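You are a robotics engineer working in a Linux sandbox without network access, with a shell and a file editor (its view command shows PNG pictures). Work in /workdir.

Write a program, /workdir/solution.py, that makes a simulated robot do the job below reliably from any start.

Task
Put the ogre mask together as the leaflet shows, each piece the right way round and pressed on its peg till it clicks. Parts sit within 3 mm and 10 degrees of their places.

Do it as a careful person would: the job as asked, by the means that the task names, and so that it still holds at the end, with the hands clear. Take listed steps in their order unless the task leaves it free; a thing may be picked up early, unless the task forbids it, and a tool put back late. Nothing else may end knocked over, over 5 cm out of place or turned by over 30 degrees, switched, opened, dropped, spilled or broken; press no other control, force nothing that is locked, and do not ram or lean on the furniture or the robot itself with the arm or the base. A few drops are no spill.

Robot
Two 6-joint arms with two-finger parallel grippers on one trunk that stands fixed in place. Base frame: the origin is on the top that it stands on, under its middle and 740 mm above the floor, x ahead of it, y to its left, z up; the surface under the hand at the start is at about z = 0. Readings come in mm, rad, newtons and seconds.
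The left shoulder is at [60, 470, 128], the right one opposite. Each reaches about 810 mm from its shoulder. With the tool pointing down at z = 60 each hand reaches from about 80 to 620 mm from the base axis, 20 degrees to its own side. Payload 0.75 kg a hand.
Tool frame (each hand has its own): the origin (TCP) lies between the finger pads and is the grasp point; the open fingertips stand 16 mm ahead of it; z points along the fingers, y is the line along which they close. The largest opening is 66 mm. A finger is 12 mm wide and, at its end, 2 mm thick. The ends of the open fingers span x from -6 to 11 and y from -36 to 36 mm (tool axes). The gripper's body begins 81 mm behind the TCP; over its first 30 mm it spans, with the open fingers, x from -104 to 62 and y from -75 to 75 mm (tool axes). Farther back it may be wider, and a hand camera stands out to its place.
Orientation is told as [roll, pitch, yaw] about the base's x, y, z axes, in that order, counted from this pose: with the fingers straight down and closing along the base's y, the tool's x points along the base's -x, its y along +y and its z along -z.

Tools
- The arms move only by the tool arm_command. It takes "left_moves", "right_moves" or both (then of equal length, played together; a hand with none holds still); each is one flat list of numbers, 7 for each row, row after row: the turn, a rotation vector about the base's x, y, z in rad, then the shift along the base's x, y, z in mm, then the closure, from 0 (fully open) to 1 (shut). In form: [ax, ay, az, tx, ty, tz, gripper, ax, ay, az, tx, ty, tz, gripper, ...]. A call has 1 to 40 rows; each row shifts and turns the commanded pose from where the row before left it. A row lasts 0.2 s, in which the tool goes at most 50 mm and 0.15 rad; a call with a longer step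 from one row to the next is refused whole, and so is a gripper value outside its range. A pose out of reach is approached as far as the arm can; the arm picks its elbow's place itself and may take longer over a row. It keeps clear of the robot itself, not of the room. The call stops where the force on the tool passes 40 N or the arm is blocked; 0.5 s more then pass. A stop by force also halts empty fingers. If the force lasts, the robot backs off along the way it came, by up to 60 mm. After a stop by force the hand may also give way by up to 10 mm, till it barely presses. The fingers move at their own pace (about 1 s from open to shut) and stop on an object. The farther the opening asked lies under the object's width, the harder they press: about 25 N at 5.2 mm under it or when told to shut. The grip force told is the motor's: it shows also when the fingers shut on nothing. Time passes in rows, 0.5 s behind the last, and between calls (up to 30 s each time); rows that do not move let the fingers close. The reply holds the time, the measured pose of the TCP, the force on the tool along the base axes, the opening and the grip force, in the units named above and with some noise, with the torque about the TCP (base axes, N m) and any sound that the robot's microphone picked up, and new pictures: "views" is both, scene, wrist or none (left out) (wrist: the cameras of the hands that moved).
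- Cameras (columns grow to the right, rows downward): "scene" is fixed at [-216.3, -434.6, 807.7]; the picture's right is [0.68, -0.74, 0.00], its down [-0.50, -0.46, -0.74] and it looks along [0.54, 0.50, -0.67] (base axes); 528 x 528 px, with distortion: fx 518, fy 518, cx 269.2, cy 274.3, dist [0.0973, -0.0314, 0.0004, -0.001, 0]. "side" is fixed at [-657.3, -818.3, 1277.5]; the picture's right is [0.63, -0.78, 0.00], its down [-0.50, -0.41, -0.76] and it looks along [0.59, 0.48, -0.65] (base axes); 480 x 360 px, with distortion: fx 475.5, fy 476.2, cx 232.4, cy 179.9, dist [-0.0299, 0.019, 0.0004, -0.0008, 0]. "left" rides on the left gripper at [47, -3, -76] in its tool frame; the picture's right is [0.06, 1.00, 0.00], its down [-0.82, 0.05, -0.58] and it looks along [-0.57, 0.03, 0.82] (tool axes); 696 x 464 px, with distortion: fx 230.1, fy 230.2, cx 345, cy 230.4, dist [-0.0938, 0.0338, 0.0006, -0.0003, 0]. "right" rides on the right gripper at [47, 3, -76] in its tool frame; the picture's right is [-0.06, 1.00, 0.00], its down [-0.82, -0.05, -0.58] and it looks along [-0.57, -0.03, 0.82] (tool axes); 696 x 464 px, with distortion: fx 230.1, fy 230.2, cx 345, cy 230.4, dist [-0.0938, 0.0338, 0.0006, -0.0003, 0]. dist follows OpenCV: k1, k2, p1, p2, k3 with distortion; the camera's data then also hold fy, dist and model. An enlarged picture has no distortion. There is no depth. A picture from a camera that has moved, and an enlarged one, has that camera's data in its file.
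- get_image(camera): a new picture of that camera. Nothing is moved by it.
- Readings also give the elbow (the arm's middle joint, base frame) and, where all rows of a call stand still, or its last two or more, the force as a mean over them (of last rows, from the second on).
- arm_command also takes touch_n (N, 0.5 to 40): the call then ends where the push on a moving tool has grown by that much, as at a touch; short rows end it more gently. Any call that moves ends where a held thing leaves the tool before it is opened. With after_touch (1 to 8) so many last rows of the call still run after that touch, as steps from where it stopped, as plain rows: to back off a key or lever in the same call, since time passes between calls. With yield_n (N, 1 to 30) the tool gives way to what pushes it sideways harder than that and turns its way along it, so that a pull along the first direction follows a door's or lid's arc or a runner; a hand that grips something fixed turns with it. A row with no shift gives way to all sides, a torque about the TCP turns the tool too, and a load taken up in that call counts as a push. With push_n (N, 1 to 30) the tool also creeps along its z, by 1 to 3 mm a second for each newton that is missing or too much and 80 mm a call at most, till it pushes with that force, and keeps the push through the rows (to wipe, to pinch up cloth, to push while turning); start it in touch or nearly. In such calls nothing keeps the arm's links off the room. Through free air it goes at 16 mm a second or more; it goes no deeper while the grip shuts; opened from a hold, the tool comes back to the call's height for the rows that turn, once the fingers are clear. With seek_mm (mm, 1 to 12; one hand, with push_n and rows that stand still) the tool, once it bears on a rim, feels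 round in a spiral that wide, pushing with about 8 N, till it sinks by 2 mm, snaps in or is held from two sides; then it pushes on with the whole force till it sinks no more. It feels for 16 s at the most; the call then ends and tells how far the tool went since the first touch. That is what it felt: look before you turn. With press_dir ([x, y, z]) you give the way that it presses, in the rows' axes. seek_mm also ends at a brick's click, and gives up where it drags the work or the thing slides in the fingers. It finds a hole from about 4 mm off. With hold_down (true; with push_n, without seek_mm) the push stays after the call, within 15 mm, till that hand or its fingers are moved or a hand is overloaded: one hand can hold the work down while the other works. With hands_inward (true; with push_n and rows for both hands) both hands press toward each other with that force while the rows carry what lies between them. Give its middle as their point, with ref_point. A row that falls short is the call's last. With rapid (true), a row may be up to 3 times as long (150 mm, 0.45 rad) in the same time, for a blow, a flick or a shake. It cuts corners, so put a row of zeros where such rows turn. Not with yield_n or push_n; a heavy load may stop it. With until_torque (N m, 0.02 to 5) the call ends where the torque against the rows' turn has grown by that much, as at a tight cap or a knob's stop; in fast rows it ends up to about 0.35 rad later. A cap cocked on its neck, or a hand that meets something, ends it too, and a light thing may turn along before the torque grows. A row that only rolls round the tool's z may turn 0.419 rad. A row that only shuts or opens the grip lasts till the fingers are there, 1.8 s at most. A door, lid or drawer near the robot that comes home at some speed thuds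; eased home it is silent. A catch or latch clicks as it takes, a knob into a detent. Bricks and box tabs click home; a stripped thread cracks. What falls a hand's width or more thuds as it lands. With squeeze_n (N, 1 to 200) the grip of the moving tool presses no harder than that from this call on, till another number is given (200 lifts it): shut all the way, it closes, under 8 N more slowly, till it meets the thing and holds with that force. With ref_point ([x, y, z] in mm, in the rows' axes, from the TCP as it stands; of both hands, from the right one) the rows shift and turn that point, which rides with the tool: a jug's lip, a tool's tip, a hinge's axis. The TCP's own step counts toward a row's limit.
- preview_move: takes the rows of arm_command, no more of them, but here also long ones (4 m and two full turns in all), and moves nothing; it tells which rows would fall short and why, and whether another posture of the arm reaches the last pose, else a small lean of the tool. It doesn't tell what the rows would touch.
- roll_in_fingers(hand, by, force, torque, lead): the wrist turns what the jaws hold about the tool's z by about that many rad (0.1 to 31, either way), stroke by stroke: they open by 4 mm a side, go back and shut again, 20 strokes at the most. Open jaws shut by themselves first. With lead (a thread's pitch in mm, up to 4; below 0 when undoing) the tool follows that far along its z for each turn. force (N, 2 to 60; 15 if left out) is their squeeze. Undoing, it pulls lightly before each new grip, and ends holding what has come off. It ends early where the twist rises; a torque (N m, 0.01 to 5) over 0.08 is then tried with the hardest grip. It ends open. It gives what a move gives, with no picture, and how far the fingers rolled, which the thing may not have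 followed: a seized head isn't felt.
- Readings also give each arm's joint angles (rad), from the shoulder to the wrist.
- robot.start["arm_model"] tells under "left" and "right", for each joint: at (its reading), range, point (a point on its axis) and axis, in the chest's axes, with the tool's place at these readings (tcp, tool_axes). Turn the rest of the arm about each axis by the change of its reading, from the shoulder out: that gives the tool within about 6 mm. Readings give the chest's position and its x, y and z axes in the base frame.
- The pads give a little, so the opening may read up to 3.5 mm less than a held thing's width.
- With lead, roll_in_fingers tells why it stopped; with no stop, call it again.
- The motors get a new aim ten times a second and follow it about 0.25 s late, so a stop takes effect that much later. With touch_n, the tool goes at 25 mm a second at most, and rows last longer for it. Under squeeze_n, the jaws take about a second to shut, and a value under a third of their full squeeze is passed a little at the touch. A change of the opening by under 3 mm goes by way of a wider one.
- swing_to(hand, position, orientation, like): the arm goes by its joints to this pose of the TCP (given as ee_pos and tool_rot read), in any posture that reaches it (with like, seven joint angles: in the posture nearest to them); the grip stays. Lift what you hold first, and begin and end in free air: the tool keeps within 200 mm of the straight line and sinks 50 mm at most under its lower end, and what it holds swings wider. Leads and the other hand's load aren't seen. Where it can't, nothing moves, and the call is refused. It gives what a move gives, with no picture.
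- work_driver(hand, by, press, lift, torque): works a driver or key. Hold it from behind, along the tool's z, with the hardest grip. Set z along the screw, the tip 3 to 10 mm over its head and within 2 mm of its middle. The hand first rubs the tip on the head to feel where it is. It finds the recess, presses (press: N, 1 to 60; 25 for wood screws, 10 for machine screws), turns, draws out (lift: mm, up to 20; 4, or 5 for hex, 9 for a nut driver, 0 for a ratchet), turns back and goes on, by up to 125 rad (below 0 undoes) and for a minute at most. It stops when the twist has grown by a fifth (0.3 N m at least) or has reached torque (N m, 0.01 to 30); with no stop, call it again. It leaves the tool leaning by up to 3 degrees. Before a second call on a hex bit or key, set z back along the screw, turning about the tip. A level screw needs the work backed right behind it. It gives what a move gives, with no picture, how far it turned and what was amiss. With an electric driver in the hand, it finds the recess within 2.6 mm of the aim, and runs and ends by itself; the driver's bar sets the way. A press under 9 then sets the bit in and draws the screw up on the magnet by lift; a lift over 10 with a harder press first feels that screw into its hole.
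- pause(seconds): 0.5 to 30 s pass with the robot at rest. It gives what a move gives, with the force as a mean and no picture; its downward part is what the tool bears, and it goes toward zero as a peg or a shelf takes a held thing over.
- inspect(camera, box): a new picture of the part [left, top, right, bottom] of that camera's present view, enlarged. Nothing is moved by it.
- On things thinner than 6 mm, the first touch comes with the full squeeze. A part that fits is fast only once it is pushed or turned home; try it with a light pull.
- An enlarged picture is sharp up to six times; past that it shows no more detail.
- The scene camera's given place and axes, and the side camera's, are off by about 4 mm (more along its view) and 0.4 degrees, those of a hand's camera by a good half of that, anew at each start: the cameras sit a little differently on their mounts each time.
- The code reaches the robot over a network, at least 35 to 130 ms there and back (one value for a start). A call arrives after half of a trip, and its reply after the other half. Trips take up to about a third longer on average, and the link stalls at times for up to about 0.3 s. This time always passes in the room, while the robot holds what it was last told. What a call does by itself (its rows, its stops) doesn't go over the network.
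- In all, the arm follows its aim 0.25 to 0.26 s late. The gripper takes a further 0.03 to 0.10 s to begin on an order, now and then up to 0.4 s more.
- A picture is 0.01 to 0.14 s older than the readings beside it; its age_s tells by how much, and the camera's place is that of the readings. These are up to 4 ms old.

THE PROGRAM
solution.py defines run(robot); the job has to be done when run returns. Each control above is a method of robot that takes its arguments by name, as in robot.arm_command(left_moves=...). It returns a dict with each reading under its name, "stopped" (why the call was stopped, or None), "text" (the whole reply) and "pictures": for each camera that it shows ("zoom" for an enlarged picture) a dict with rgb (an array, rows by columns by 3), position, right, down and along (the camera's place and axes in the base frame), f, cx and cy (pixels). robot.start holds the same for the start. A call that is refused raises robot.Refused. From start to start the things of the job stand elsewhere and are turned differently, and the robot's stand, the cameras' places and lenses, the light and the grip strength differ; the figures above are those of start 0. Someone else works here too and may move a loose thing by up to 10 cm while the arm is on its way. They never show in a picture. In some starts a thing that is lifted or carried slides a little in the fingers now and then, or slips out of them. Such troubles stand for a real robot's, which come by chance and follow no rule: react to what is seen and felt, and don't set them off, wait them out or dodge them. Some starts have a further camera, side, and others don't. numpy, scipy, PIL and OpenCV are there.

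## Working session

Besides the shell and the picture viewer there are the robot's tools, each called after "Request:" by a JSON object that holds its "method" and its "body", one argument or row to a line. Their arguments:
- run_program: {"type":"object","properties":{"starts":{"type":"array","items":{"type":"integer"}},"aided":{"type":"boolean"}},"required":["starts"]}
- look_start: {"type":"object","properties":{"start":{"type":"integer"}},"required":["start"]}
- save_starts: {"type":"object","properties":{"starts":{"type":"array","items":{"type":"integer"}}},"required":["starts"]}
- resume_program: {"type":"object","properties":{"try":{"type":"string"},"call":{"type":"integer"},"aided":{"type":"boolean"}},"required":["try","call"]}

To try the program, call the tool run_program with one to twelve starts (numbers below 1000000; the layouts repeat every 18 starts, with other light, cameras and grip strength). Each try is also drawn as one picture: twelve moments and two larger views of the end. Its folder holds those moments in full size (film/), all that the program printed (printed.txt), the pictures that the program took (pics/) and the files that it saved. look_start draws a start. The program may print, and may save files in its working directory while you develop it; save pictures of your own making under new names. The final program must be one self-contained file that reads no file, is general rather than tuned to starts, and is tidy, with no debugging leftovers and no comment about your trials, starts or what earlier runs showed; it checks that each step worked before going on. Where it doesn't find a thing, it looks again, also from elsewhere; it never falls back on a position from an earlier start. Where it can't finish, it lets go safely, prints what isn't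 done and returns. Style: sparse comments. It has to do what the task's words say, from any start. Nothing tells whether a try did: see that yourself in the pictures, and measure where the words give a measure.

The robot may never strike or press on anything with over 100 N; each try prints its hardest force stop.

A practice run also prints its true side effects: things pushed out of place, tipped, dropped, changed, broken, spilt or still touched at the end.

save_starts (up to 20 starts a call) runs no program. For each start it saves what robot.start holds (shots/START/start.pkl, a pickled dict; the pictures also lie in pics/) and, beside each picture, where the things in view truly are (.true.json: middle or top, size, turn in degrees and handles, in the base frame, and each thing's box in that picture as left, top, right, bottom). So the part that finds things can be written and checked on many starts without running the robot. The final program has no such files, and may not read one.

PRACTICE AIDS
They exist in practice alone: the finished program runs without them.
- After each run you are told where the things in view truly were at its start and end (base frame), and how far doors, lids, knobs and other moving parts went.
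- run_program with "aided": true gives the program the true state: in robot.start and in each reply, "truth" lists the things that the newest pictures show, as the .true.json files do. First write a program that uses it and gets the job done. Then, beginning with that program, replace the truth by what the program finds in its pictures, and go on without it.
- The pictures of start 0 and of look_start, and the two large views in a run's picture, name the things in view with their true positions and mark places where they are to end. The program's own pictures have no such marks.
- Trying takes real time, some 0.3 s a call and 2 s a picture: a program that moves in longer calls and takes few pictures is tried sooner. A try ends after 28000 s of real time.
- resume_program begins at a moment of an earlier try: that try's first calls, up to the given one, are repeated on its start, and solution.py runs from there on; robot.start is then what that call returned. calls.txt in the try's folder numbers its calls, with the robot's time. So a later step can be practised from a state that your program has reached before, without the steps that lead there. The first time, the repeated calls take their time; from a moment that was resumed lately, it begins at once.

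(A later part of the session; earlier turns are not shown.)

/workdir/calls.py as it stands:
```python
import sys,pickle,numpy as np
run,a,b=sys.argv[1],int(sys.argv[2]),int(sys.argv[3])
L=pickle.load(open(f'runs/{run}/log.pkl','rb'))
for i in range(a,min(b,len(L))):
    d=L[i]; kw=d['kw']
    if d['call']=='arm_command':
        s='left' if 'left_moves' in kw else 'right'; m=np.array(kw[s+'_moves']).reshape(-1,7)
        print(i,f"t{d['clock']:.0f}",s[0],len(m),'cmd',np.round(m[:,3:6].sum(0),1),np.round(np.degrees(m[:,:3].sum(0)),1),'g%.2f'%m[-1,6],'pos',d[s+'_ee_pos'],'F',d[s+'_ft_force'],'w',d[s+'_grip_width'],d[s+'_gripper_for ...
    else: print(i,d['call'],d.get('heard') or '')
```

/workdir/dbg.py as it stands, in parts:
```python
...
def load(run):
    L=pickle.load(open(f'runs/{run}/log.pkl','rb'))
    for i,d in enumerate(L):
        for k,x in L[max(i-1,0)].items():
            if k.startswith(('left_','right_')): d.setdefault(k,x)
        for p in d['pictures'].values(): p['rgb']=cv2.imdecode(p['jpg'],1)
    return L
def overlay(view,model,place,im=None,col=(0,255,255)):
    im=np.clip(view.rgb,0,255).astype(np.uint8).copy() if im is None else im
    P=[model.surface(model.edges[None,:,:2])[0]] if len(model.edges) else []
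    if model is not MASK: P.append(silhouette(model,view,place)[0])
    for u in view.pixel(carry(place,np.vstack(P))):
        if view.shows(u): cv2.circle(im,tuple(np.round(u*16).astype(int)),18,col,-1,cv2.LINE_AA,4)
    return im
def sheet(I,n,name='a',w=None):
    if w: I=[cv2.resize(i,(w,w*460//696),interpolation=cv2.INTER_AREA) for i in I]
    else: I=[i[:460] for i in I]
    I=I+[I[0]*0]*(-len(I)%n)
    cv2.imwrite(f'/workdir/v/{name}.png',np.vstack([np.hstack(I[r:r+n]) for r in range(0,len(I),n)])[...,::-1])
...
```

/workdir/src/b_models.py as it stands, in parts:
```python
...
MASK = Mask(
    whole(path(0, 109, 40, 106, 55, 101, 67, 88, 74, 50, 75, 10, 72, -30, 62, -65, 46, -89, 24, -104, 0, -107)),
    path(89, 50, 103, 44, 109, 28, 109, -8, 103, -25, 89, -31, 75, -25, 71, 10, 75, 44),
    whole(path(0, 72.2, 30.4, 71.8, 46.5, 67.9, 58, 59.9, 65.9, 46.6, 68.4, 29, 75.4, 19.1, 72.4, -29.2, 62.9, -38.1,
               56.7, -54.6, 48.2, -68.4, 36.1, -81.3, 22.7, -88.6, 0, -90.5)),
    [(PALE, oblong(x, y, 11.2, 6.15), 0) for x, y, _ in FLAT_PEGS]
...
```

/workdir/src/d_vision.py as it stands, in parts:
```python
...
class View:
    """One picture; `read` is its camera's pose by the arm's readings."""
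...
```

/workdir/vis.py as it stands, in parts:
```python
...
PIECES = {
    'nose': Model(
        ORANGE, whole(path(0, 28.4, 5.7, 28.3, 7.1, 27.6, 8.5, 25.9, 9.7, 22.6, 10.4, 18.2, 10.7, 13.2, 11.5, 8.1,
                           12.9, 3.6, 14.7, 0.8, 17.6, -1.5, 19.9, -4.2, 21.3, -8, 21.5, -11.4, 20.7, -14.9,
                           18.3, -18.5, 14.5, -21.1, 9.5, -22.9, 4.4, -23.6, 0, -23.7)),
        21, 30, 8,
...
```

```bash
cd /workdir && for r in 019_start2 019_start3 019_start4; do echo == $r; grep -B6 -A12 "see_piece: the" runs/$r/trace.txt | grep -v '!! [pbf]' | cut -c1-200; done
```

```text
== 019_start2
 497  offset R eyebrow <-36.0 57.0 0.0 | 0.0 0.0 0.0> -> (0.81 0.03) [0] fit(0.91,122)<0.4 -0.2 -0.7 | -0.9 -1.6 -0.2>
 497 > fetch mouth <0.0 -72.1 0.0 | 0.0 0.0 0.0>
 497  > bring_near mouth<97.1 289.8 0.0 | 0.0 0.0 8.2> ((1.57 <0.0 -1.5 6.0 | 0.0 0.0 0.0>) (0.11 <0.0 -1.5 6.0 | 0.0 0.0 180.0>))
 497   > pick L mouth<97.1 289.8 0.0 | 0.0 0.0 8.2> <0.0 -1.5 5.0 | 0.0 0.0 0.0>
 504    > look_round L [ 97.07 289.83]
 507     spot_pieces L -> None [1] mous(381,211) ear (584,304) jewe(425,314) ear (218,352) mout(132,242)
 507    !! see_piece: the mouth is not where it was
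 507 > recover 
 507 > fetch mouth <0.0 -72.1 0.0 | 0.0 0.0 0.0>
 507  > bring_near mouth<132.1 242.5 0.0 | 0.0 0.0 14.7> ((1.56 <0.0 -1.5 6.0 | 0.0 0.0 0.0>) (0.11 <0.0 -1.5 6.0 | 0.0 0.0 180.0>))
 507   > pick L mouth<132.1 242.5 0.0 | 0.0 0.0 14.7> <0.0 -1.5 5.0 | 0.0 0.0 0.0>
 509    see_piece L mouth<132.1 242.5 0.0 | 0.0 0.0 14.7> True -> None [1] fit(0.99,423)mouth<131.8 241.6 0.0 | 0.0 0.0 14.6>
 511    see_piece L mouth<131.8 241.6 0.0 | 0.0 0.0 14.6> False -> None [1] fit(0.99,423)mouth<131.9 241.6 0.0 | 0.0 0.0 14.7>
 514    descend L <132.2 240.1 5.0 | 0.0 0.0 14.7> 1.20 -> -0.05 [3] <0.1 -0.4 -0.1 | -0.6 -0.0 0.0>
 517    see_held L -> None [1] fit(0.98,373) w 24.9 grasp <-0.5 -1.5 4.0 | -0.8 -0.5 -0.2>
 517   > put_down L <150.0 54.0 0.0 | 0.0 0.0 -48.3>
== 019_start3
 270   > put_down L <198.0 42.0 0.0 | 0.0 0.0 -85.1>
 274    see_held L -> None [1] fit(0.96,676) w 44.3 grasp <-2.9 9.3 6.0 | 0.2 0.4 -0.3>
 277    descend L <198.0 42.0 -1.0 | 0.0 0.0 -85.1> 3 1.50 -> 0.69 [3] <-0.1 0.3 0.7 | 0.4 -0.8 -0.1>
 279  > pick R diadem<198.3 42.1 0.0 | 0.0 0.0 -85.2> <0.0 9.4 5.5 | 0.0 0.0 180.0>
 286   > look_round R [198.31  42.14]
 290    spot_pieces R -> None [1] ear (541,177) mout(285,191) mous(413,271) jewe(276,268) eyeb(184,294) ear (476,351) eyeb(188,153) diad(131,100)
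 290   !! see_piece: the diadem is not where it was
 290 > recover 
 290 > fetch diadem <0.0 87.9 0.0 | 0.0 0.0 0.0>
 290  > bring_near diadem<131.0 99.6 0.0 | 0.0 0.0 -85.5> ((0.77 <0.0 9.4 5.5 | 0.0 0.0 0.0>) (0.17 <0.0 9.4 5.5 | 0.0 0.0 180.0>))
 290   > pick L diadem<131.0 99.6 0.0 | 0.0 0.0 -85.5> <0.0 9.4 5.0 | 0.0 0.0 0.0>
 295    see_piece L diadem<131.0 99.6 0.0 | 0.0 0.0 -85.5> True -> None [1] fit(0.95,704)diadem<131.4 99.3 0.0 | 0.0 0.0 -85.6>
 297    see_piece L diadem<131.4 99.3 0.0 | 0.0 0.0 -85.6> False -> None [1] fit(1.00,737)diadem<131.5 99.2 0.0 | 0.0 0.0 -85.6>
 300    descend L <140.9 100.0 5.0 | 0.0 0.0 -85.6> 1.20 -> -0.77 [3] <0.1 -0.1 -0.8 | -0.1 0.2 0.2>
 303    see_held L -> None [1] fit(0.97,680) w 44.0 grasp <-2.5 9.3 4.5 | 0.1 -0.0 0.2>
 303   > put_down L <150.0 54.0 0.0 | 0.0 0.0 -85.5>
 307    see_held L -> None [1] fit(0.98,687) w 44.0 grasp <-2.5 9.3 4.6 | 0.2 0.1 0.2>
== 019_start4
 293 > fetch diadem <0.0 87.9 0.0 | 0.0 0.0 0.0>
 293  > bring_near diadem<638.3 311.0 0.0 | 0.0 0.0 -35.5> ((1.14 <0.0 9.4 5.5 | 0.0 0.0 0.0>) (0.14 <0.0 9.4 5.5 | 0.0 0.0 180.0>))
 293   > pick L diadem<638.3 311.0 0.0 | 0.0 0.0 -35.5> <0.0 9.4 5.0 | 0.0 -11.5 0.0>
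 299    see_piece L diadem<638.3 311.0 0.0 | 0.0 0.0 -35.5> True -> None [1] fit(0.96,704)diadem<638.0 310.9 0.0 | 0.0 0.0 -35.7>
 301    > look_round L [638.01 310.85]
 306     spot_pieces L -> None [2] ear (469,131) eyeb(119,149) mous(361,205) ear (522,196) jewe(266,191) eyeb(220,297) mout(101,297) diad(657,263)
 306    !! see_piece: the diadem is not where it was
 306 > recover 
 306 > fetch diadem <0.0 87.9 0.0 | 0.0 0.0 0.0>
 306  > bring_near diadem<657.1 263.2 0.0 | 0.0 0.0 -35.5> ((1.14 <0.0 9.4 5.5 | 0.0 0.0 0.0>) (0.14 <0.0 9.4 5.5 | 0.0 0.0 180.0>))
 306   > pick L diadem<657.1 263.2 0.0 | 0.0 0.0 -35.5> <0.0 9.4 5.0 | 0.0 -22.9 0.0>
 308    see_piece L diadem<657.1 263.2 0.0 | 0.0 0.0 -35.5> True -> None [1] fit(0.97,690)diadem<657.0 263.2 0.0 | 0.0 0.0 -35.6>
 310    see_piece L diadem<657.0 263.2 0.0 | 0.0 0.0 -35.6> False -> None [1] fit(0.99,710)diadem<657.0 263.3 0.0 | 0.0 0.0 -35.6>
 313    descend L <662.5 270.9 5.0 | -13.3 -18.6 -35.6> 1.20 -> 0.74 [3] <0.6 0.5 0.6 | 0.5 -0.4 -0.1>
 316    see_held L -> None [1] fit(0.95,646) w 44.3 grasp <0.1 9.5 3.3 | 0.7 -22.7 0.1>
 316   > put_down L <186.0 54.0 0.0 | 0.0 0.0 -64.1>
```

```bash
cd /workdir && python3 calls.py 019_start3 401 410; echo;  python3 calls.py 019_start4 428 437; echo; python3 calls.py 018_start1 456 462; echo; python3 calls.py 019_start3 172 181; echo; python3 calls.py 019_start2 84 118;  awk '$1<=180' runs/019_start2/trace.txt | cut -c1-150 | tail -n 52
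```

```text
401 t523 r 2 cmd [ 0.2 -0.6 -2.5] [ 0.1 -0.4  0.2] g1.00 pos [283.6, -161.1, 63.1] F [2.2, 2.4, 3.2] w 15.0 32.9  
402 t524 r 2 cmd [-0.6  1.8  0.1] [0.5 0.2 0.3] g1.00 pos [282.7, -160.8, 63.0] F [-0.7, -1.2, 1.3] w 15.0 32.6  
403 t525 r 2 cmd [0.2 1.2 0.1] [ 0.4 -0.1 -0.1] g1.00 pos [283.2, -159.7, 62.9] F [0.0, 0.1, 3.4] w 15.0 33.1  
404 t526 r 2 cmd [-0.7 -0.5 -2.3] [ 0.2 -0.  -0.1] g1.00 pos [283.5, -158.2, 61.9] F [1.3, 1.9, 4.3] w 15.0 33.2  
405 t527 r 2 cmd [-0.3 -1.7 -1.8] [-0.2 -0.1  0.1] g1.00 pos [282.9, -158.7, 60.6] F [3.5, 5.5, 8.6] w 15.0 33.0  
406 t528 r 2 cmd [-0.2 -1.  -1.8] [-0.  -0.1  0.1] g1.00 pos [283.0, -158.8, 60.5] F [3.4, 5.6, 10.7] w 15.0 32.8  
407 t529 r 2 cmd [-0.4 -1.  -1.8] [-0.  -0.1  0.1] g1.00 pos [283.1, -158.7, 60.1] F [3.7, 5.7, 11.8] w 15.0 33.5  
408 t530 r 2 cmd [0.1 0.8 0.5] [ 0.2  0.  -0.1] g1.00 pos [283.1, -158.8, 60.0] F [3.4, 7.3, 11.6] w 15.0 32.9  
409 t531 r 4 cmd [ 2.7  4.5 26.4] [ 1.7 -1.  -0.1] g1.00 pos [281.8, -160.7, 71.0] F [-0.5, 0.4, -6.9] w 15.0 32.7  

428 t568 r 2 cmd [0.7 0.1 0.8] [-0.  -0.1  0.1] g1.00 pos [351.9, -127.1, 63.7] F [-2.3, -1.6, 2.3] w 14.8 24.2  
429 t570 r 2 cmd [ 0.6 -0.3  0.2] [-0.1 -0.1  0.1] g1.00 pos [353.1, -126.9, 63.0] F [3.0, 3.4, 2.8] w 14.8 24.4  
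430 t571 r 2 cmd [1.9 2.4 5. ] [ 0.3 -0.2 -0. ] g1.00 pos [352.7, -127.1, 65.3] F [-7.1, -7.9, -0.7] w 14.8 23.8  
431 t572 r 2 cmd [-2.1 -2.1 -4.9] [-0.2  0.2 -0. ] g1.00 pos [353.6, -126.6, 63.9] F [2.6, 3.5, 2.9] w 14.8 23.8  
432 t573 r 2 cmd [-1.4 -0.1 -1.8] [ 0.1  0.3 -0.1] g1.00 pos [352.6, -127.9, 61.6] F [2.5, 2.9, 2.4] w 14.8 23.9  
433 t574 r 2 cmd [-0.1  0.4 -2.2] [ 0.3 -0.1 -0.1] g1.00 pos [352.9, -127.4, 61.4] F [1.0, 0.6, 4.2] w 14.8 23.8  
434 t575 r 2 cmd [-0.5 -0.1 -1.8] [ 0.1 -0.  -0. ] g1.00 pos [353.3, -126.8, 60.2] F [5.3, 5.9, 9.2] w 14.8 23.8  
435 t576 r 2 cmd [0.3 0.4 0.5] [ 0.1 -0.1  0. ] g1.00 pos [353.4, -126.7, 60.2] F [4.0, 4.2, 8.4] w 14.8 24.3  
436 t577 r 4 cmd [ 3.   2.9 26.1] [ 1.1 -1.1  0.1] g1.00 pos [352.6, -127.2, 71.9] F [-0.2, -0.4, -6.1] w 14.8 23.5  

456 t583 r 2 cmd [-0.5  0.8 -1.9] [0.5 0.  0.3] g1.00 pos [202.2, -90.5, 61.1] F [0.3, -0.1, 2.9] w 25.3 32.8  
457 t584 r 2 cmd [-0.1 -0.2 -1.7] [ 0.2 -0.1  0.3] g1.00 pos [202.7, -89.7, 58.7] F [0.1, 1.7, 4.4] w 25.3 33.0  
458 t585 r 2 cmd [-0.5 -1.1 -1.8] [-0.  0. -0.] g1.00 pos [202.7, -89.8, 57.9] F [1.3, 5.7, 9.6] w 25.3 33.3  
459 t586 r 2 cmd [-0.4 -1.1 -1.8] [-0.  0. -0.] g1.00 pos [202.9, -89.5, 56.9] F [2.4, 5.7, 11.0] w 25.3 33.4  
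460 t587 r 2 cmd [0. 0. 0.] [ 0. -0. -0.] g1.00 pos [202.9, -89.6, 56.9] F [4.1, 8.4, 8.9] w 25.3 33.3  
461 t588 r 4 cmd [ 2.   5.4 25.7] [ 1.9 -0.7 -0.2] g1.00 pos [202.3, -91.9, 68.3] F [-0.2, -0.3, -6.3] w 25.3 32.8  

172 t233 r 2 cmd [2.9 4.8 4.4] [ 0.8 -0.5 -0. ] g1.00 pos [253.3, -155.6, 60.7] F [-2.5, -4.4, 0.1] w 28.4 32.7  
173 t234 r 2 cmd [0.6 1.  1.4] [ 0.1 -0.1 -0. ] g1.00 pos [254.2, -154.1, 61.8] F [-3.9, -5.4, -1.9] w 28.4 33.0  
174 t235 r 2 cmd [-0.4 -0.7 -0.3] [-0.2  0.1 -0. ] g1.00 pos [254.3, -153.9, 61.9] F [-3.2, -5.8, -2.8] w 28.4 32.7  
175 t236 r 2 cmd [-0.5 -0.8 -0.2] [-0.2  0.1 -0. ] g1.00 pos [254.3, -154.7, 62.7] F [-3.2, -5.1, -1.3] w 28.4 33.0  
176 t237 r 2 cmd [-2.1 -2.  -4.4] [0.  0.2 0.2] g1.00 pos [254.2, -154.4, 60.9] F [2.5, 2.8, 3.2] w 28.4 33.1  
177 t238 r 2 cmd [-0.3 -0.  -1.8] [ 0.3 -0.1 -0.3] g1.00 pos [254.2, -154.4, 60.4] F [2.3, 2.6, 3.3] w 28.4 33.1  
178 t239 r 2 cmd [-0.5 -0.3 -1.7] [ 0.2 -0.  -0. ] g1.00 pos [254.6, -153.4, 59.2] F [3.6, 5.9, 8.3] w 28.4 32.8  
179 t240 r 2 cmd [ 0.7 -0.4  0. ] [-0.1 -0.2  0.1] g1.00 pos [254.6, -153.4, 59.2] F [1.3, 3.1, 9.3] w 28.4 32.7  
180 t242 r 4 cmd [ 3.2  4.5 26.3] [ 1.7 -1.2 -0.1] g1.00 pos [254.5, -153.8, 74.6] F [1.1, 1.8, -5.8] w 28.4 33.2  

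84 t130 r 2 cmd [-1.6 -0.3  1. ] [-0.2  0.5 -0.2] g1.00 pos [277.2, -95.7, 60.4] F [-0.9, -2.3, 0.3] w 51.1 30.6  
85 t131 r 2 cmd [2.7 1.2 0.1] [ 0.3 -0.8  0.4] g1.00 pos [279.2, -94.6, 60.0] F [-0.9, 1.1, 1.7] w 51.1 30.9  
86 t132 r 2 cmd [-0.1 -0.9  0. ] [-0.3  0.   0. ] g1.00 pos [279.1, -95.0, 60.0] F [-2.0, -2.7, 0.3] w 51.1 30.5  
87 t133 r 2 cmd [-0.3 -0.8 -2.9] [ 0.1 -0.1  0.1] g1.00 pos [279.4, -95.6, 58.4] F [1.4, 3.3, 3.0] w 51.1 31.2  
88 t134 r 2 cmd [-0.8  0.4 -2. ] [ 0.3  0.1 -0.1] g1.00 pos [279.5, -95.6, 58.0] F [2.4, 6.0, 10.3] w 51.1 30.6  
89 t135 r 2 cmd [ 0.1 -0.4  0.2] [-0.1 -0.   0. ] g1.00 pos [279.6, -95.4, 58.0] F [3.3, 5.3, 8.3] w 51.1 30.8  
90 t137 r 4 cmd [ 2.5  3.8 25.9] [ 1.4 -0.9 -0.1] g1.00 pos [279.8, -96.9, 68.9] F [1.0, 0.2, -6.0] w 51.1 31.1  
91 t138 r 2 cmd [-2.4 -1.6 -7.4] [ 0.3  0.3 -0. ] g1.00 pos [279.6, -95.7, 66.0] F [4.9, 10.0, -1.8] w 51.1 30.7  
92 t138 r 2 cmd [-0.6  0.2 -3. ] [ 0.4 -0.  -0. ] g1.00 pos [278.9, -95.1, 62.9] F [5.7, 9.9, -1.4] w 51.1 30.6  
93 inspect 
94 t140 r 2 cmd [-1.3 -0.6  0.8] [-0.2  0.5 -0.3] g1.00 pos [277.4, -95.2, 63.3] F [3.1, 5.7, -4.0] w 51.1 30.5  
95 t141 r 2 cmd [ 2.1 -0.5 -3.6] [ 0.2 -0.8  0.3] g1.00 pos [279.4, -95.4, 61.7] F [4.8, 8.6, -1.4] w 51.1 30.4  
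96 t142 r 2 cmd [-0.3 -0.4 -1.6] [ 0.1 -0.   0. ] g1.00 pos [278.8, -96.2, 60.2] F [4.7, 8.5, -0.3] w 51.1 30.8  
97 t143 r 2 cmd [ 0.2  0.4 -1.7] [ 0.3 -0.2  0. ] g1.00 pos [278.5, -96.4, 58.1] F [5.5, 9.9, 0.2] w 51.1 30.6  
98 t144 r 2 cmd [ 0.2  0.5 -1.8] [ 0.4 -0.2 -0.1] g1.00 pos [278.8, -95.9, 58.1] F [3.9, 6.7, 3.2] w 51.1 30.5  
99 t145 r 2 cmd [-0.4 -0.7 -2.7] [ 0.1 -0.1  0. ] g1.00 pos [279.3, -95.4, 58.1] F [3.9, 6.9, 5.1] w 51.1 30.7  
100 t146 r 2 cmd [-1.  -0.6 -1.8] [ 0.   0.2 -0.1] g1.00 pos [279.4, -95.3, 58.1] F [3.4, 6.2, 6.5] w 51.1 30.6  
101 t147 r 2 cmd [ 1.8  3.2 -0.4] [-3.   1.7 -0.2] g1.00 pos [279.6, -95.4, 58.1] F [-4.3, -7.6, 2.4] w 51.1 30.7  
102 t148 r 2 cmd [-2.  -2.9 -5. ] [-0.1  0.2 -0. ] g1.00 pos [279.7, -95.0, 57.9] F [2.0, 3.7, 11.2] w 51.1 31.1  
103 t149 r 2 cmd [0.2 0.1 1. ] [ 0.1 -0.1  0. ] g1.00 pos [279.8, -94.8, 57.9] F [2.4, 4.5, 8.0] w 51.1 30.2  
104 t150 r 4 cmd [ 2.6  3.8 25.7] [ 1.4 -0.9 -0.1] g1.00 pos [278.8, -96.0, 67.2] F [0.6, 0.4, -5.6] w 51.1 30.1  
105 t151 r 2 cmd [-1.5 -2.5 -7.2] [0.  0.  0.1] g1.00 pos [279.0, -95.8, 64.7] F [5.3, 9.6, -2.0] w 51.1 30.9  
106 t152 r 2 cmd [ 0.1  0.4 -2.2] [ 0.3 -0.2  0. ] g1.00 pos [279.3, -95.3, 62.2] F [6.6, 9.7, -1.6] w 51.1 31.0  
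107 inspect 
108 t153 r 2 cmd [-1.2 -1.8  0.6] [-0.5  0.6  0.4] g1.00 pos [278.7, -96.5, 62.2] F [4.0, 7.3, -4.0] w 51.1 30.3  
109 t154 r 2 cmd [ 1.8 -0.9 -3.4] [ 0.1 -0.7  0.3] g1.00 pos [279.6, -97.1, 60.9] F [4.3, 8.9, -0.8] w 51.1 30.6  
110 t155 r 2 cmd [-0.4  0.4 -1.8] [ 0.3  0.  -0.6] g1.00 pos [279.8, -96.7, 59.7] F [5.5, 8.9, -0.8] w 51.1 30.6  
111 t156 r 2 cmd [-0.6 -0.1 -1.8] [ 0.2  0.1 -0. ] g1.00 pos [279.6, -97.4, 58.3] F [5.7, 8.1, -1.3] w 51.1 30.9  
112 t157 r 2 cmd [-0.5  0.5 -1.8] [ 0.3  0.  -0.1] g1.00 pos [279.7, -97.1, 58.0] F [5.8, 7.5, 3.0] w 51.1 30.8  
113 t158 r 2 cmd [-0.7 -0.1 -1.9] [ 0.2  0.1 -0. ] g1.00 pos [279.7, -96.9, 58.0] F [4.7, 9.4, 3.2] w 51.1 31.0  
114 t159 r 2 cmd [-0.8 -0.3 -1.8] [0.1 0.1 0.1] g1.00 pos [279.5, -96.6, 57.8] F [3.9, 7.3, 6.2] w 51.1 31.0  
115 t160 r 2 cmd [-0.6 -0.7 -1.8] [ 0.   0.1 -0. ] g1.00 pos [279.4, -96.5, 57.8] F [4.0, 6.3, 7.3] w 51.1 30.5  
116 t161 r 2 cmd [ 1.  -0.   0.4] [-0.1 -0.3  0.1] g1.00 pos [279.4, -96.5, 57.9] F [4.3, 7.3, 7.3] w 51.1 30.7  
117 t162 r 4 cmd [ 2.9  3.9 26.4] [ 1.4 -1.  -0.1] g1.00 pos [278.8, -96.3, 71.7] F [0.4, 1.6, -5.3] w 51.1 30.9  
  40   > pick L nose<255.0 170.3 0.0 | 0.0 0.0 137.1> <0.0 2.3 5.0 | 0.0 0.0 180.0>
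  42    see_piece L nose<255.0 170.3 0.0 | 0.0 0.0 137.1> True -> None [1] fit(1.00,193)nose<254.9 170.6 0.0 | 0.0 0.0 136.8>
  44    see_piece L nose<254.9 170.6 0.0 | 0.0 0.0 136.8> False -> None [1] fit(1.00,194)nose<254.9 170.6 0.0 | 0.0 0.0 136.8>
  47    descend L <253.4 168.9 5.0 | 0.0 0.0 -43.2> 1.20 -> -0.74 [3] <-0.1 0.6 -0.7 | 0.0 -1.9 0.2>
  50    see_held L -> None [1] fit(0.99,156) w 51.2 grasp <-0.4 2.6 3.6 | 0.0 1.4 180.0>
  50   > put_down L <222.0 42.0 0.0 | 0.0 0.0 137.1>
  54    see_held L -> None [1] fit(0.90,141) w 51.2 grasp <-0.5 2.6 3.5 | 0.1 1.4 179.8>
  59    descend L <222.0 42.0 -1.0 | 0.0 0.0 137.1> 3 1.50 -> 1.83 [5] <-0.8 0.5 1.8 | 0.6 1.5 0.0>
  61  > pick R nose<222.2 41.1 0.0 | 0.0 0.0 137.1> <0.0 2.3 6.0 | 0.0 0.0 180.0>
  67   see_piece R nose<222.2 41.1 0.0 | 0.0 0.0 137.1> True -> None [1] fit(0.99,193)nose<222.1 40.7 0.0 | 0.0 0.0 137.4>
  69   see_piece R nose<222.1 40.7 0.0 | 0.0 0.0 137.4> False -> None [1] fit(1.00,194)nose<222.2 40.7 0.0 | 0.0 0.0 137.3>
  73   descend R <220.6 39.0 6.0 | 0.0 0.0 -42.7> 1.20 -> 0.24 [4] <-0.4 -0.5 0.2 | 0.2 -0.2 -0.2>
  76   see_held R -> None [1] fit(0.89,142) w 51.1 grasp <1.0 2.7 5.4 | -0.2 -0.0 179.9>
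  76 > mount nose <0.0 0.0 0.0 | 0.0 0.0 0.0>
  79  see_held R -> None [0] fit(0.76,120) w 51.1 grasp <0.9 2.7 5.6 | -0.2 0.4 179.8>
  79  see_mask R -> True [0] fit(0.98,596)mask<269.1 -90.9 30.0 | 0.0 0.0 -90.6>
  83  descend R <269.1 -90.9 43.0 | 0.0 0.0 -90.6> 1.20 1.50 -> -1.22 [3] <-0.3 0.4 -1.2 | 0.3 0.7 -0.0>
  84  see_held R -> None [0] fit(0.78,125) w 51.1 grasp <1.1 2.7 6.0 | -0.2 0.4 179.9>
  84  see_mask R -> True [0] fit(0.96,441)mask<269.2 -90.9 30.0 | 0.0 0.0 -90.6>
  87  descend R <269.2 -90.9 40.5 | 0.0 0.0 -90.6> 0.55 -> -0.02 [3] <-0.2 -0.2 -0.0 | 0.2 0.5 0.2>
  90  push_home R <269.2 -90.9 30.0 | 0.0 0.0 -90.6> -> 8.48 [6] clicks 0 <0.1 0.5 8.5 | 0.5 0.8 0.2>
  93  descend R <269.2 -90.9 43.0 | 0.0 0.0 -90.6> 1.20 1.50 -> 0.59 [2] <-0.5 0.0 0.6 | 0.7 1.8 0.0>
  94  see_held R -> None [0] fit(0.75,121) w 51.1 grasp <1.2 2.7 6.2 | -0.2 0.5 179.8>
  94  see_mask R -> True [0] fit(0.96,496)mask<269.6 -90.9 30.0 | 0.0 0.0 -90.6>
  97  descend R <269.6 -90.9 40.5 | 0.0 0.0 -90.6> 0.55 -> 0.17 [3] <0.5 -0.3 0.2 | 0.8 1.8 -0.0>
 104  push_home R <269.6 -90.9 30.0 | 0.0 0.0 -90.6> -> 8.38 [10] clicks 0 <-0.6 0.6 8.4 | 0.1 0.9 -0.1>
 107  descend R <269.6 -90.9 43.0 | 0.0 0.0 -90.6> 1.20 1.50 -> -0.22 [2] <-0.3 0.2 -0.2 | 0.3 1.3 -0.2>
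 108  see_held R -> None [0] fit(0.77,124) w 51.1 grasp <1.2 2.6 6.2 | -0.2 0.4 179.8>
 108  see_mask R -> True [0] fit(0.96,488)mask<269.9 -90.9 30.0 | 0.0 0.0 -90.7>
 110  descend R <269.9 -92.1 40.5 | 0.0 0.0 -90.7> 0.55 -> 0.72 [2] <0.4 0.3 0.7 | 0.6 1.1 0.4>
 117  push_home R <269.9 -92.1 30.0 | 0.0 0.0 -90.7> -> 8.37 [9] clicks 0 <-0.8 0.7 8.5 | 1.3 3.0 -0.1>
 121  descend R <269.9 -90.9 43.0 | 0.0 0.0 -90.7> 1.20 1.50 -> -0.62 [3] <0.6 -0.1 -0.6 | 0.0 1.0 0.1>
 122  see_held R -> None [0] fit(0.76,123) w 51.1 grasp <1.2 2.6 6.2 | -0.2 0.4 179.8>
 122  see_mask R -> True [0] fit(0.96,477)mask<269.9 -91.0 30.0 | 0.0 0.0 -90.7>
 129  descend R <269.9 -89.8 40.5 | 0.0 0.0 -90.7> 0.55 -> -0.81 [7] <0.5 0.1 -0.8 | -0.0 1.3 -0.1>
 132  push_home R <269.9 -89.8 30.0 | 0.0 0.0 -90.7> -> 8.45 [10] clicks 0 <-0.0 0.3 8.5 | 0.1 1.7 -0.1>
 136  descend R <269.9 -91.0 43.0 | 0.0 0.0 -90.7> 1.20 1.50 -> 0.57 [3] <-0.2 -0.2 0.6 | 0.6 2.6 -0.1>
 137  see_held R -> None [0] fit(0.78,125) w 51.1 grasp <1.2 2.6 6.3 | -0.2 0.5 179.7>
 137  see_mask R -> True [0] fit(0.96,499)mask<270.0 -91.1 30.0 | 0.0 0.0 -90.7>
 144  descend R <271.2 -91.1 40.5 | 0.0 0.0 -90.7> 0.55 -> 0.49 [7] <0.0 0.1 0.5 | 1.4 3.0 0.1>
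 149  push_home R <271.2 -91.1 30.0 | 0.0 0.0 -90.7> -> 8.42 [12] clicks 0 <-0.5 0.6 8.4 | 0.2 0.6 -0.0>
 153  descend R <270.0 -91.1 43.0 | 0.0 0.0 -90.7> 1.20 1.50 -> -1.12 [3] <-0.3 -0.5 -1.1 | -0.1 1.4 -0.3>
 154  see_held R -> None [0] fit(0.77,124) w 51.1 grasp <1.2 2.6 6.2 | -0.1 0.4 179.8>
 154  see_mask R -> True [0] fit(0.96,479)mask<270.2 -90.9 30.0 | 0.0 0.0 -90.7>
 157  descend R <269.0 -90.9 40.5 | 0.0 0.0 -90.7> 0.55 -> 0.54 [3] <-0.2 0.3 0.5 | -0.0 1.7 -0.2>
 173  ** right None heard=snap 
 174  push_home R <269.0 -90.9 30.0 | 0.0 0.0 -90.7> -> 0.65 [20] clicks 1 <1.1 -1.3 0.4 | 0.5 2.6 -0.4>
 177  see_mask R -> True [0] fit(0.94,611)mask<269.3 -92.0 30.0 | 0.0 0.0 -90.7>
 177  offset R nose <0.0 0.0 0.0 | 0.0 0.0 0.0> -> (0.92 0.01) [0] fit(0.87,169)<-0.1 -0.2 0.9 | -0.2 0.5 -0.0>
 177 > fetch eye <34.1 26.0 0.0 | 0.0 0.0 0.0>
 177  > bring_near eye<108.0 159.4 0.0 | 0.0 0.0 -0.2> ((0.75 <0.0 0.0 3.5 | 0.0 0.0 0.0>) (0.19 <0.0 0.0 3.5 | 0.0 0.0 180.0>) (0.62 <0.0 0.0 3.5 | 0
 177   > pick L eye<108.0 159.4 0.0 | 0.0 0.0 -0.2> <0.0 0.0 3.5 | 0.0 0.0 -90.0>
```

```bash
cd /workdir && cat > show.py <<'E'
from dbg import *
import sys
run=sys.argv[1]; L=load(run); I=[]
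for a in sys.argv[3:]:
    i=int(a)
    while not L[i]['pictures']: i-=1
    d=L[i]; v=View(list(d['pictures'].values())[0]); im=np.clip(v.rgb,0,255).astype(np.uint8).copy()
    last={}
    for f in d.get('fits',[]):
        k=f[0][0][0]
        if k not in last or f[3]>last[k][3] or k=='mask': last[k]=f
    for k,(bodies,guess,place,share,count) in last.items():
        for n,seat in bodies:
            if n: overlay(v,PIECES.get(n,MASK),place@seat,im,(0,255,255) if k=='mask' else (255,255,0))
    cv2.putText(im,f'{i} '+' '.join(f'{k}:{f[3]:.2f}' for k,f in last.items()),(5,20),0,.6,(255,255,255),2)
    I.append(im)
sheet(I,int(sys.argv[2]))
E
python3 show.py 019_start0 2 587 592 615 662 679 683
```

```text
(no output)
```

View /workdir/v/a.png

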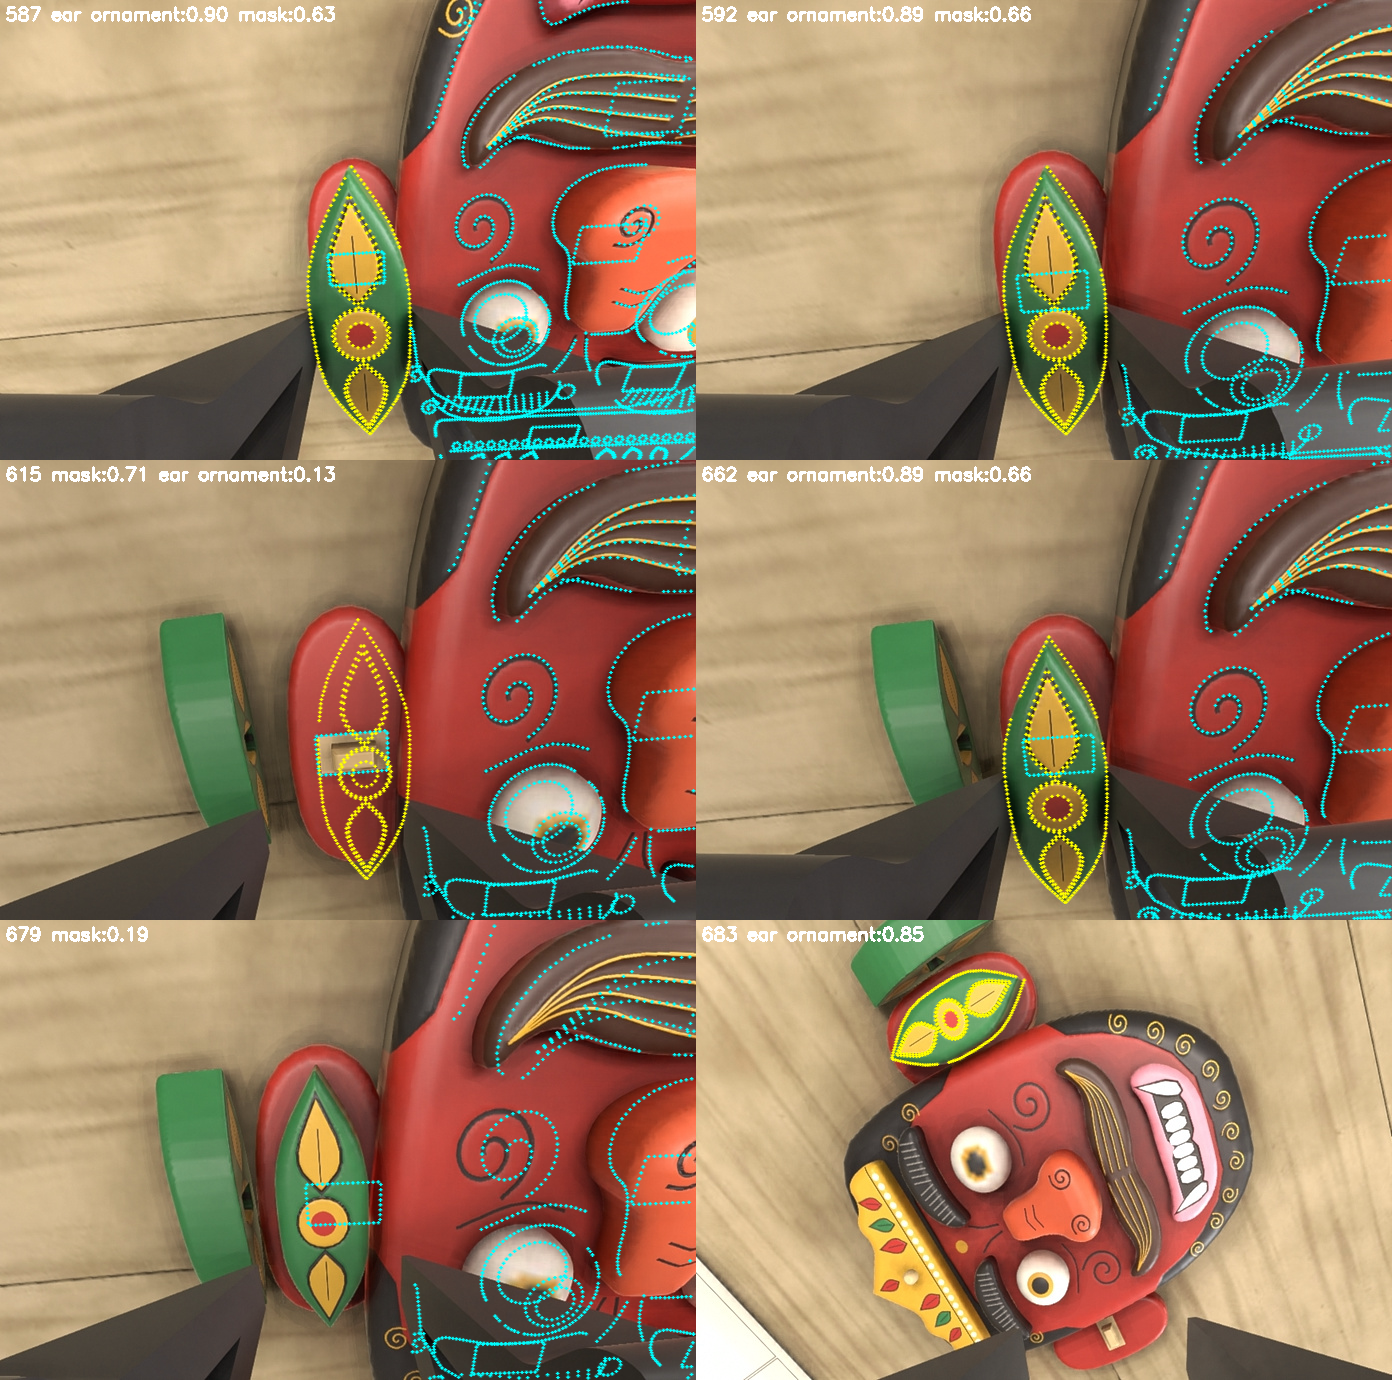

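```bash
cd /workdir && sed -n 590,596p runs/019_start0/calls.txt | cut -c1-200; cat > replay.py <<'E'
# usage: replay.py RUN a b name [pic calls...]  -> writes solution.py that repeats logged calls a..b
import sys,pickle
run,a,b,name=sys.argv[1],int(sys.argv[2]),int(sys.argv[3]),sys.argv[4]
L=pickle.load(open(f'runs/{run}/log.pkl','rb'))
calls=[(i,L[i]['call'],L[i]['kw']) for i in range(a,b+1)]
open('solution.py','w').write(f'''
import cv2
CALLS={calls!r}
PICS={[int(v) for v in sys.argv[5:]]!r}
def run(robot):
    for i,c,kw in CALLS:
        r=getattr(robot,c)(**kw)
        print(i,r.get('right_ee_pos'),r.get('right_ft_force'),r.get('heard') or '',[(t['centre'],t['yaw'],t['tilt'],t['foot_top_z']) for t in r.get('truth',[]) if t['name'] in ('ogre mask',{name!r})][:2])
        if i in PICS:
            cv2.imwrite(f'o{{i}}.jpg',robot.inspect(camera='right',box=[230,150,470,310])['pictures']['zoom']['rgb'][...,::-1])
''')
E
python3 replay.py 019_start0 593 614 "ear ornament" 595 597 603 612 613
```

```text
590 774.4 s arm_command
591 775.4 s arm_command
592 775.5 s inspect
593 777.0 s arm_command
594 778.0 s arm_command
595 779.0 s arm_command
596 780.0 s arm_command
```

Request:
{"method": "resume_program", "body": {
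  "try": "runs/019_start0",
  "call": 592,
  "aided": true
}}

```text
start 0: the program ran to its end; ended at 796 s after 27 calls; force stops 0; side effects: none; picture: runs/020_start0/film.png
truly, at the start (base frame, mm): ogre mask middle [309.0, -107.0, 19.0], turned -99.0 degrees; carved nose middle [151.0, 45.0, 15.0], turned -160.0 degrees; round eye middle [370.0, 213.0, 10.0], turned 22.0 degrees; round eye middle [517.0, 334.0, 10.0], turned -64.0 degrees; gilt diadem middle [451.0, 108.0, 12.0], turned -90.0 degrees; eyebrow middle [102.0, 284.0, 8.0], turned -143.0 degrees; eyebrow middle [317.0, 281.0, 8.0], turned 120.0 degrees; fanged mouth middle [280.0, 241.0, 8.0], turned 141.0 degrees; moustache middle [665.0, 238.0, 8.0], turned -15.0 degrees; ear ornament middle [362.0, 352.0, 10.0], turned 98.0 degrees; ear ornament middle [507.0, 189.0, 10.0], turned 36.0 degrees; brow jewel middle [313.0, 149.0, 8.0], turned -17.0 degrees; enamel tin middle [553.0, -534.0, 26.0], turned -99.0 degrees; enamel tin middle [535.0, -642.0, 26.0], turned -99.0 degrees; enamel tin middle [621.0, -489.0, 26.0], turned -99.0 degrees; enamel tin middle [603.0, -598.0, 26.0], turned -99.0 degrees
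truly, at the end (base frame, mm): ogre mask middle [301.0, -112.0, 19.0], turned -101.0 degrees; carved nose middle [301.0, -112.0, 45.0], turned -101.0 degrees; round eye middle [318.0, -150.0, 41.0], turned 20.0 degrees; round eye middle [331.0, -83.0, 40.0], turned -74.0 degrees; gilt diadem middle [395.0, -130.0, 42.0], turned -100.0 degrees; eyebrow middle [345.0, -157.0, 41.0], turned -101.0 degrees; eyebrow middle [361.0, -87.0, 38.0], turned -103.0 degrees; fanged mouth middle [228.0, -99.0, 39.0], turned -103.0 degrees; moustache middle [255.0, -109.0, 44.0], turned -98.0 degrees; ear ornament middle [362.0, 352.0, 10.0], turned 98.0 degrees; ear ornament middle [263.0, -266.0, 10.0], turned 77.0 degrees; brow jewel middle [313.0, 149.0, 8.0], turned -17.0 degrees; leaflet middle [619.0, -124.0, 133.0], turned -99.0 degrees; enamel tin middle [553.0, -534.0, 26.0], turned -99.0 degrees; enamel tin middle [621.0, -489.0, 26.0], turned -99.0 degrees
truly, parts that move: desk fan speed dial turns from 0 (shut) to 120 (open) degrees: 0 at the start, 0 to 0 on the way, 0 at the end
[2.4, 3.1, 3.2]  [([301.0, -112.0, 19.0], -101.0, 0, [0.0, 38.0]), ([362.0, 352.0, 10.0], 98.0, 0, [0.0, 20.0])]
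598 [290.6, -217.2, 50.5] [2.9, 2.6, 3.6]  [([301.0, -112.0, 19.0], -101.0, 0, [0.0, 38.0]), ([362.0, 352.0, 10.0], 98.0, 0, [0.0, 20.0])]
599 [290.6, -217.3, 50.5] [-1.4, -0.3, 4.0]  [([301.0, -112.0, 19.0], -101.0, 0, [0.0, 38.0]), ([362.0, 352.0, 10.0], 98.0, 0, [0.0, 20.0])]
600 [290.5, -217.4, 50.4] [1.9, 2.5, 7.3]  [([301.0, -112.0, 19.0], -101.0, 0, [0.0, 38.0]), ([362.0, 352.0, 10.0], 98.0, 0, [0.0, 20.0])]
601 [290.5, -217.5, 50.3] [-0.2, 0.2, 7.5]  [([301.0, -112.0, 19.0], -101.0, 0, [0.0, 38.0]), ([362.0, 352.0, 10.0], 98.0, 0, [0.0, 20.0])]
602 [290.4, -217.7, 50.3] [2.1, 1.8, 10.3]  [([301.0, -112.0, 19.0], -101.0, 0, [0.0, 38.0]), ([362.0, 352.0, 10.0], 98.0, 0, [0.0, 20.0])]
603 [290.3, -217.5, 50.1] [-0.5, -1.7, 12.2]  [([301.0, -112.0, 19.0], -101.0, 0, [0.0, 38.0]), ([362.0, 352.0, 10.0], 98.0, 0, [0.0, 20.0])]
604 [290.3, -217.5, 50.1] [2.7, 3.0, 15.2]  [([301.0, -112.0, 19.0], -101.0, 0, [0.0, 38.0]), ([362.0, 352.0, 10.0], 98.0, 0, [0.0, 20.0])]
605 [290.1, -217.7, 50.1] [-1.7, -1.3, 14.5]  [([301.0, -112.0, 19.0], -101.0, 0, [0.0, 38.0]), ([362.0, 352.0, 10.0], 98.0, 0, [0.0, 20.0])]
606 [290.0, -217.7, 50.1] [1.3, 2.9, 18.3]  [([301.0, -112.0, 19.0], -101.0, 0, [0.0, 38.0]), ([362.0, 352.0, 10.0], 98.0, 0, [0.0, 20.0])]
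607 [290.0, -217.8, 50.0] [1.7, 1.4, 18.7]  [([301.0, -112.0, 19.0], -101.0, 0, [0.0, 38.0]), ([362.0, 352.0, 10.0], 98.0, 0, [0.0, 20.0])]
608 [289.8, -217.9, 50.0] [-1.6, -0.4, 20.2]  [([301.0, -112.0, 19.0], -101.0, 0, [0.0, 38.0]), ([362.0, 352.0, 10.0], 98.0, 0, [0.0, 20.0])]
609 [289.8, -217.9, 50.0] [1.7, 1.9, 22.9]  [([301.0, -112.0, 19.0], -101.0, 0, [0.0, 38.0]), ([362.0, 352.0, 10.0], 98.0, 0, [0.0, 20.0])]
610 [289.8, -218.1, 50.1] [-1.3, -0.6, 22.4]  [([301.0, -112.0, 19.0], -101.0, 0, [0.0, 38.0]), ([362.0, 352.0, 10.0], 98.0, 0, [0.0, 20.0])]
611 [289.7, -218.3, 50.0] [4.1, 4.3, 25.2]  [([301.0, -112.0, 19.0], -101.0, 0, [0.0, 38.0]), ([362.0, 352.0, 10.0], 98.0, 0, [0.0, 20.0])]
612 [289.4, -218.0, 50.0] [2.0, 2.2, 10.8]  [([301.0, -112.0, 19.0], -101.0, 0, [0.0, 38.0]), ([362.0, 352.0, 10.0], 98.0, 0, [0.0, 20.0])]
613 [288.3, -219.1, 47.8] [0.2, 0.7, 3.8]  [([301.0, -112.0, 19.0], -101.0, 0, [0.0, 38.0]), ([362.0, 352.0, 10.0], 98.0, 0, [0.0, 20.0])]
614 [287.7, -221.1, 95.6] [0.3, -0.7, -5.9]  [([301.0, -112.0, 19.0], -101.0, 0, [0.0, 38.0]), ([362.0, 352.0, 10.0], 98.0, 0, [0.0, 20.0])]
```

```bash
cd /workdir; python3 - <<'E'
from dbg import *
I=[cv2.imread(f)[...,::-1] for f in sorted(glob.glob('runs/020_start0/o*.jpg'))]
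sheet(I,3,w=464)
E
```

```text
(no output)
```

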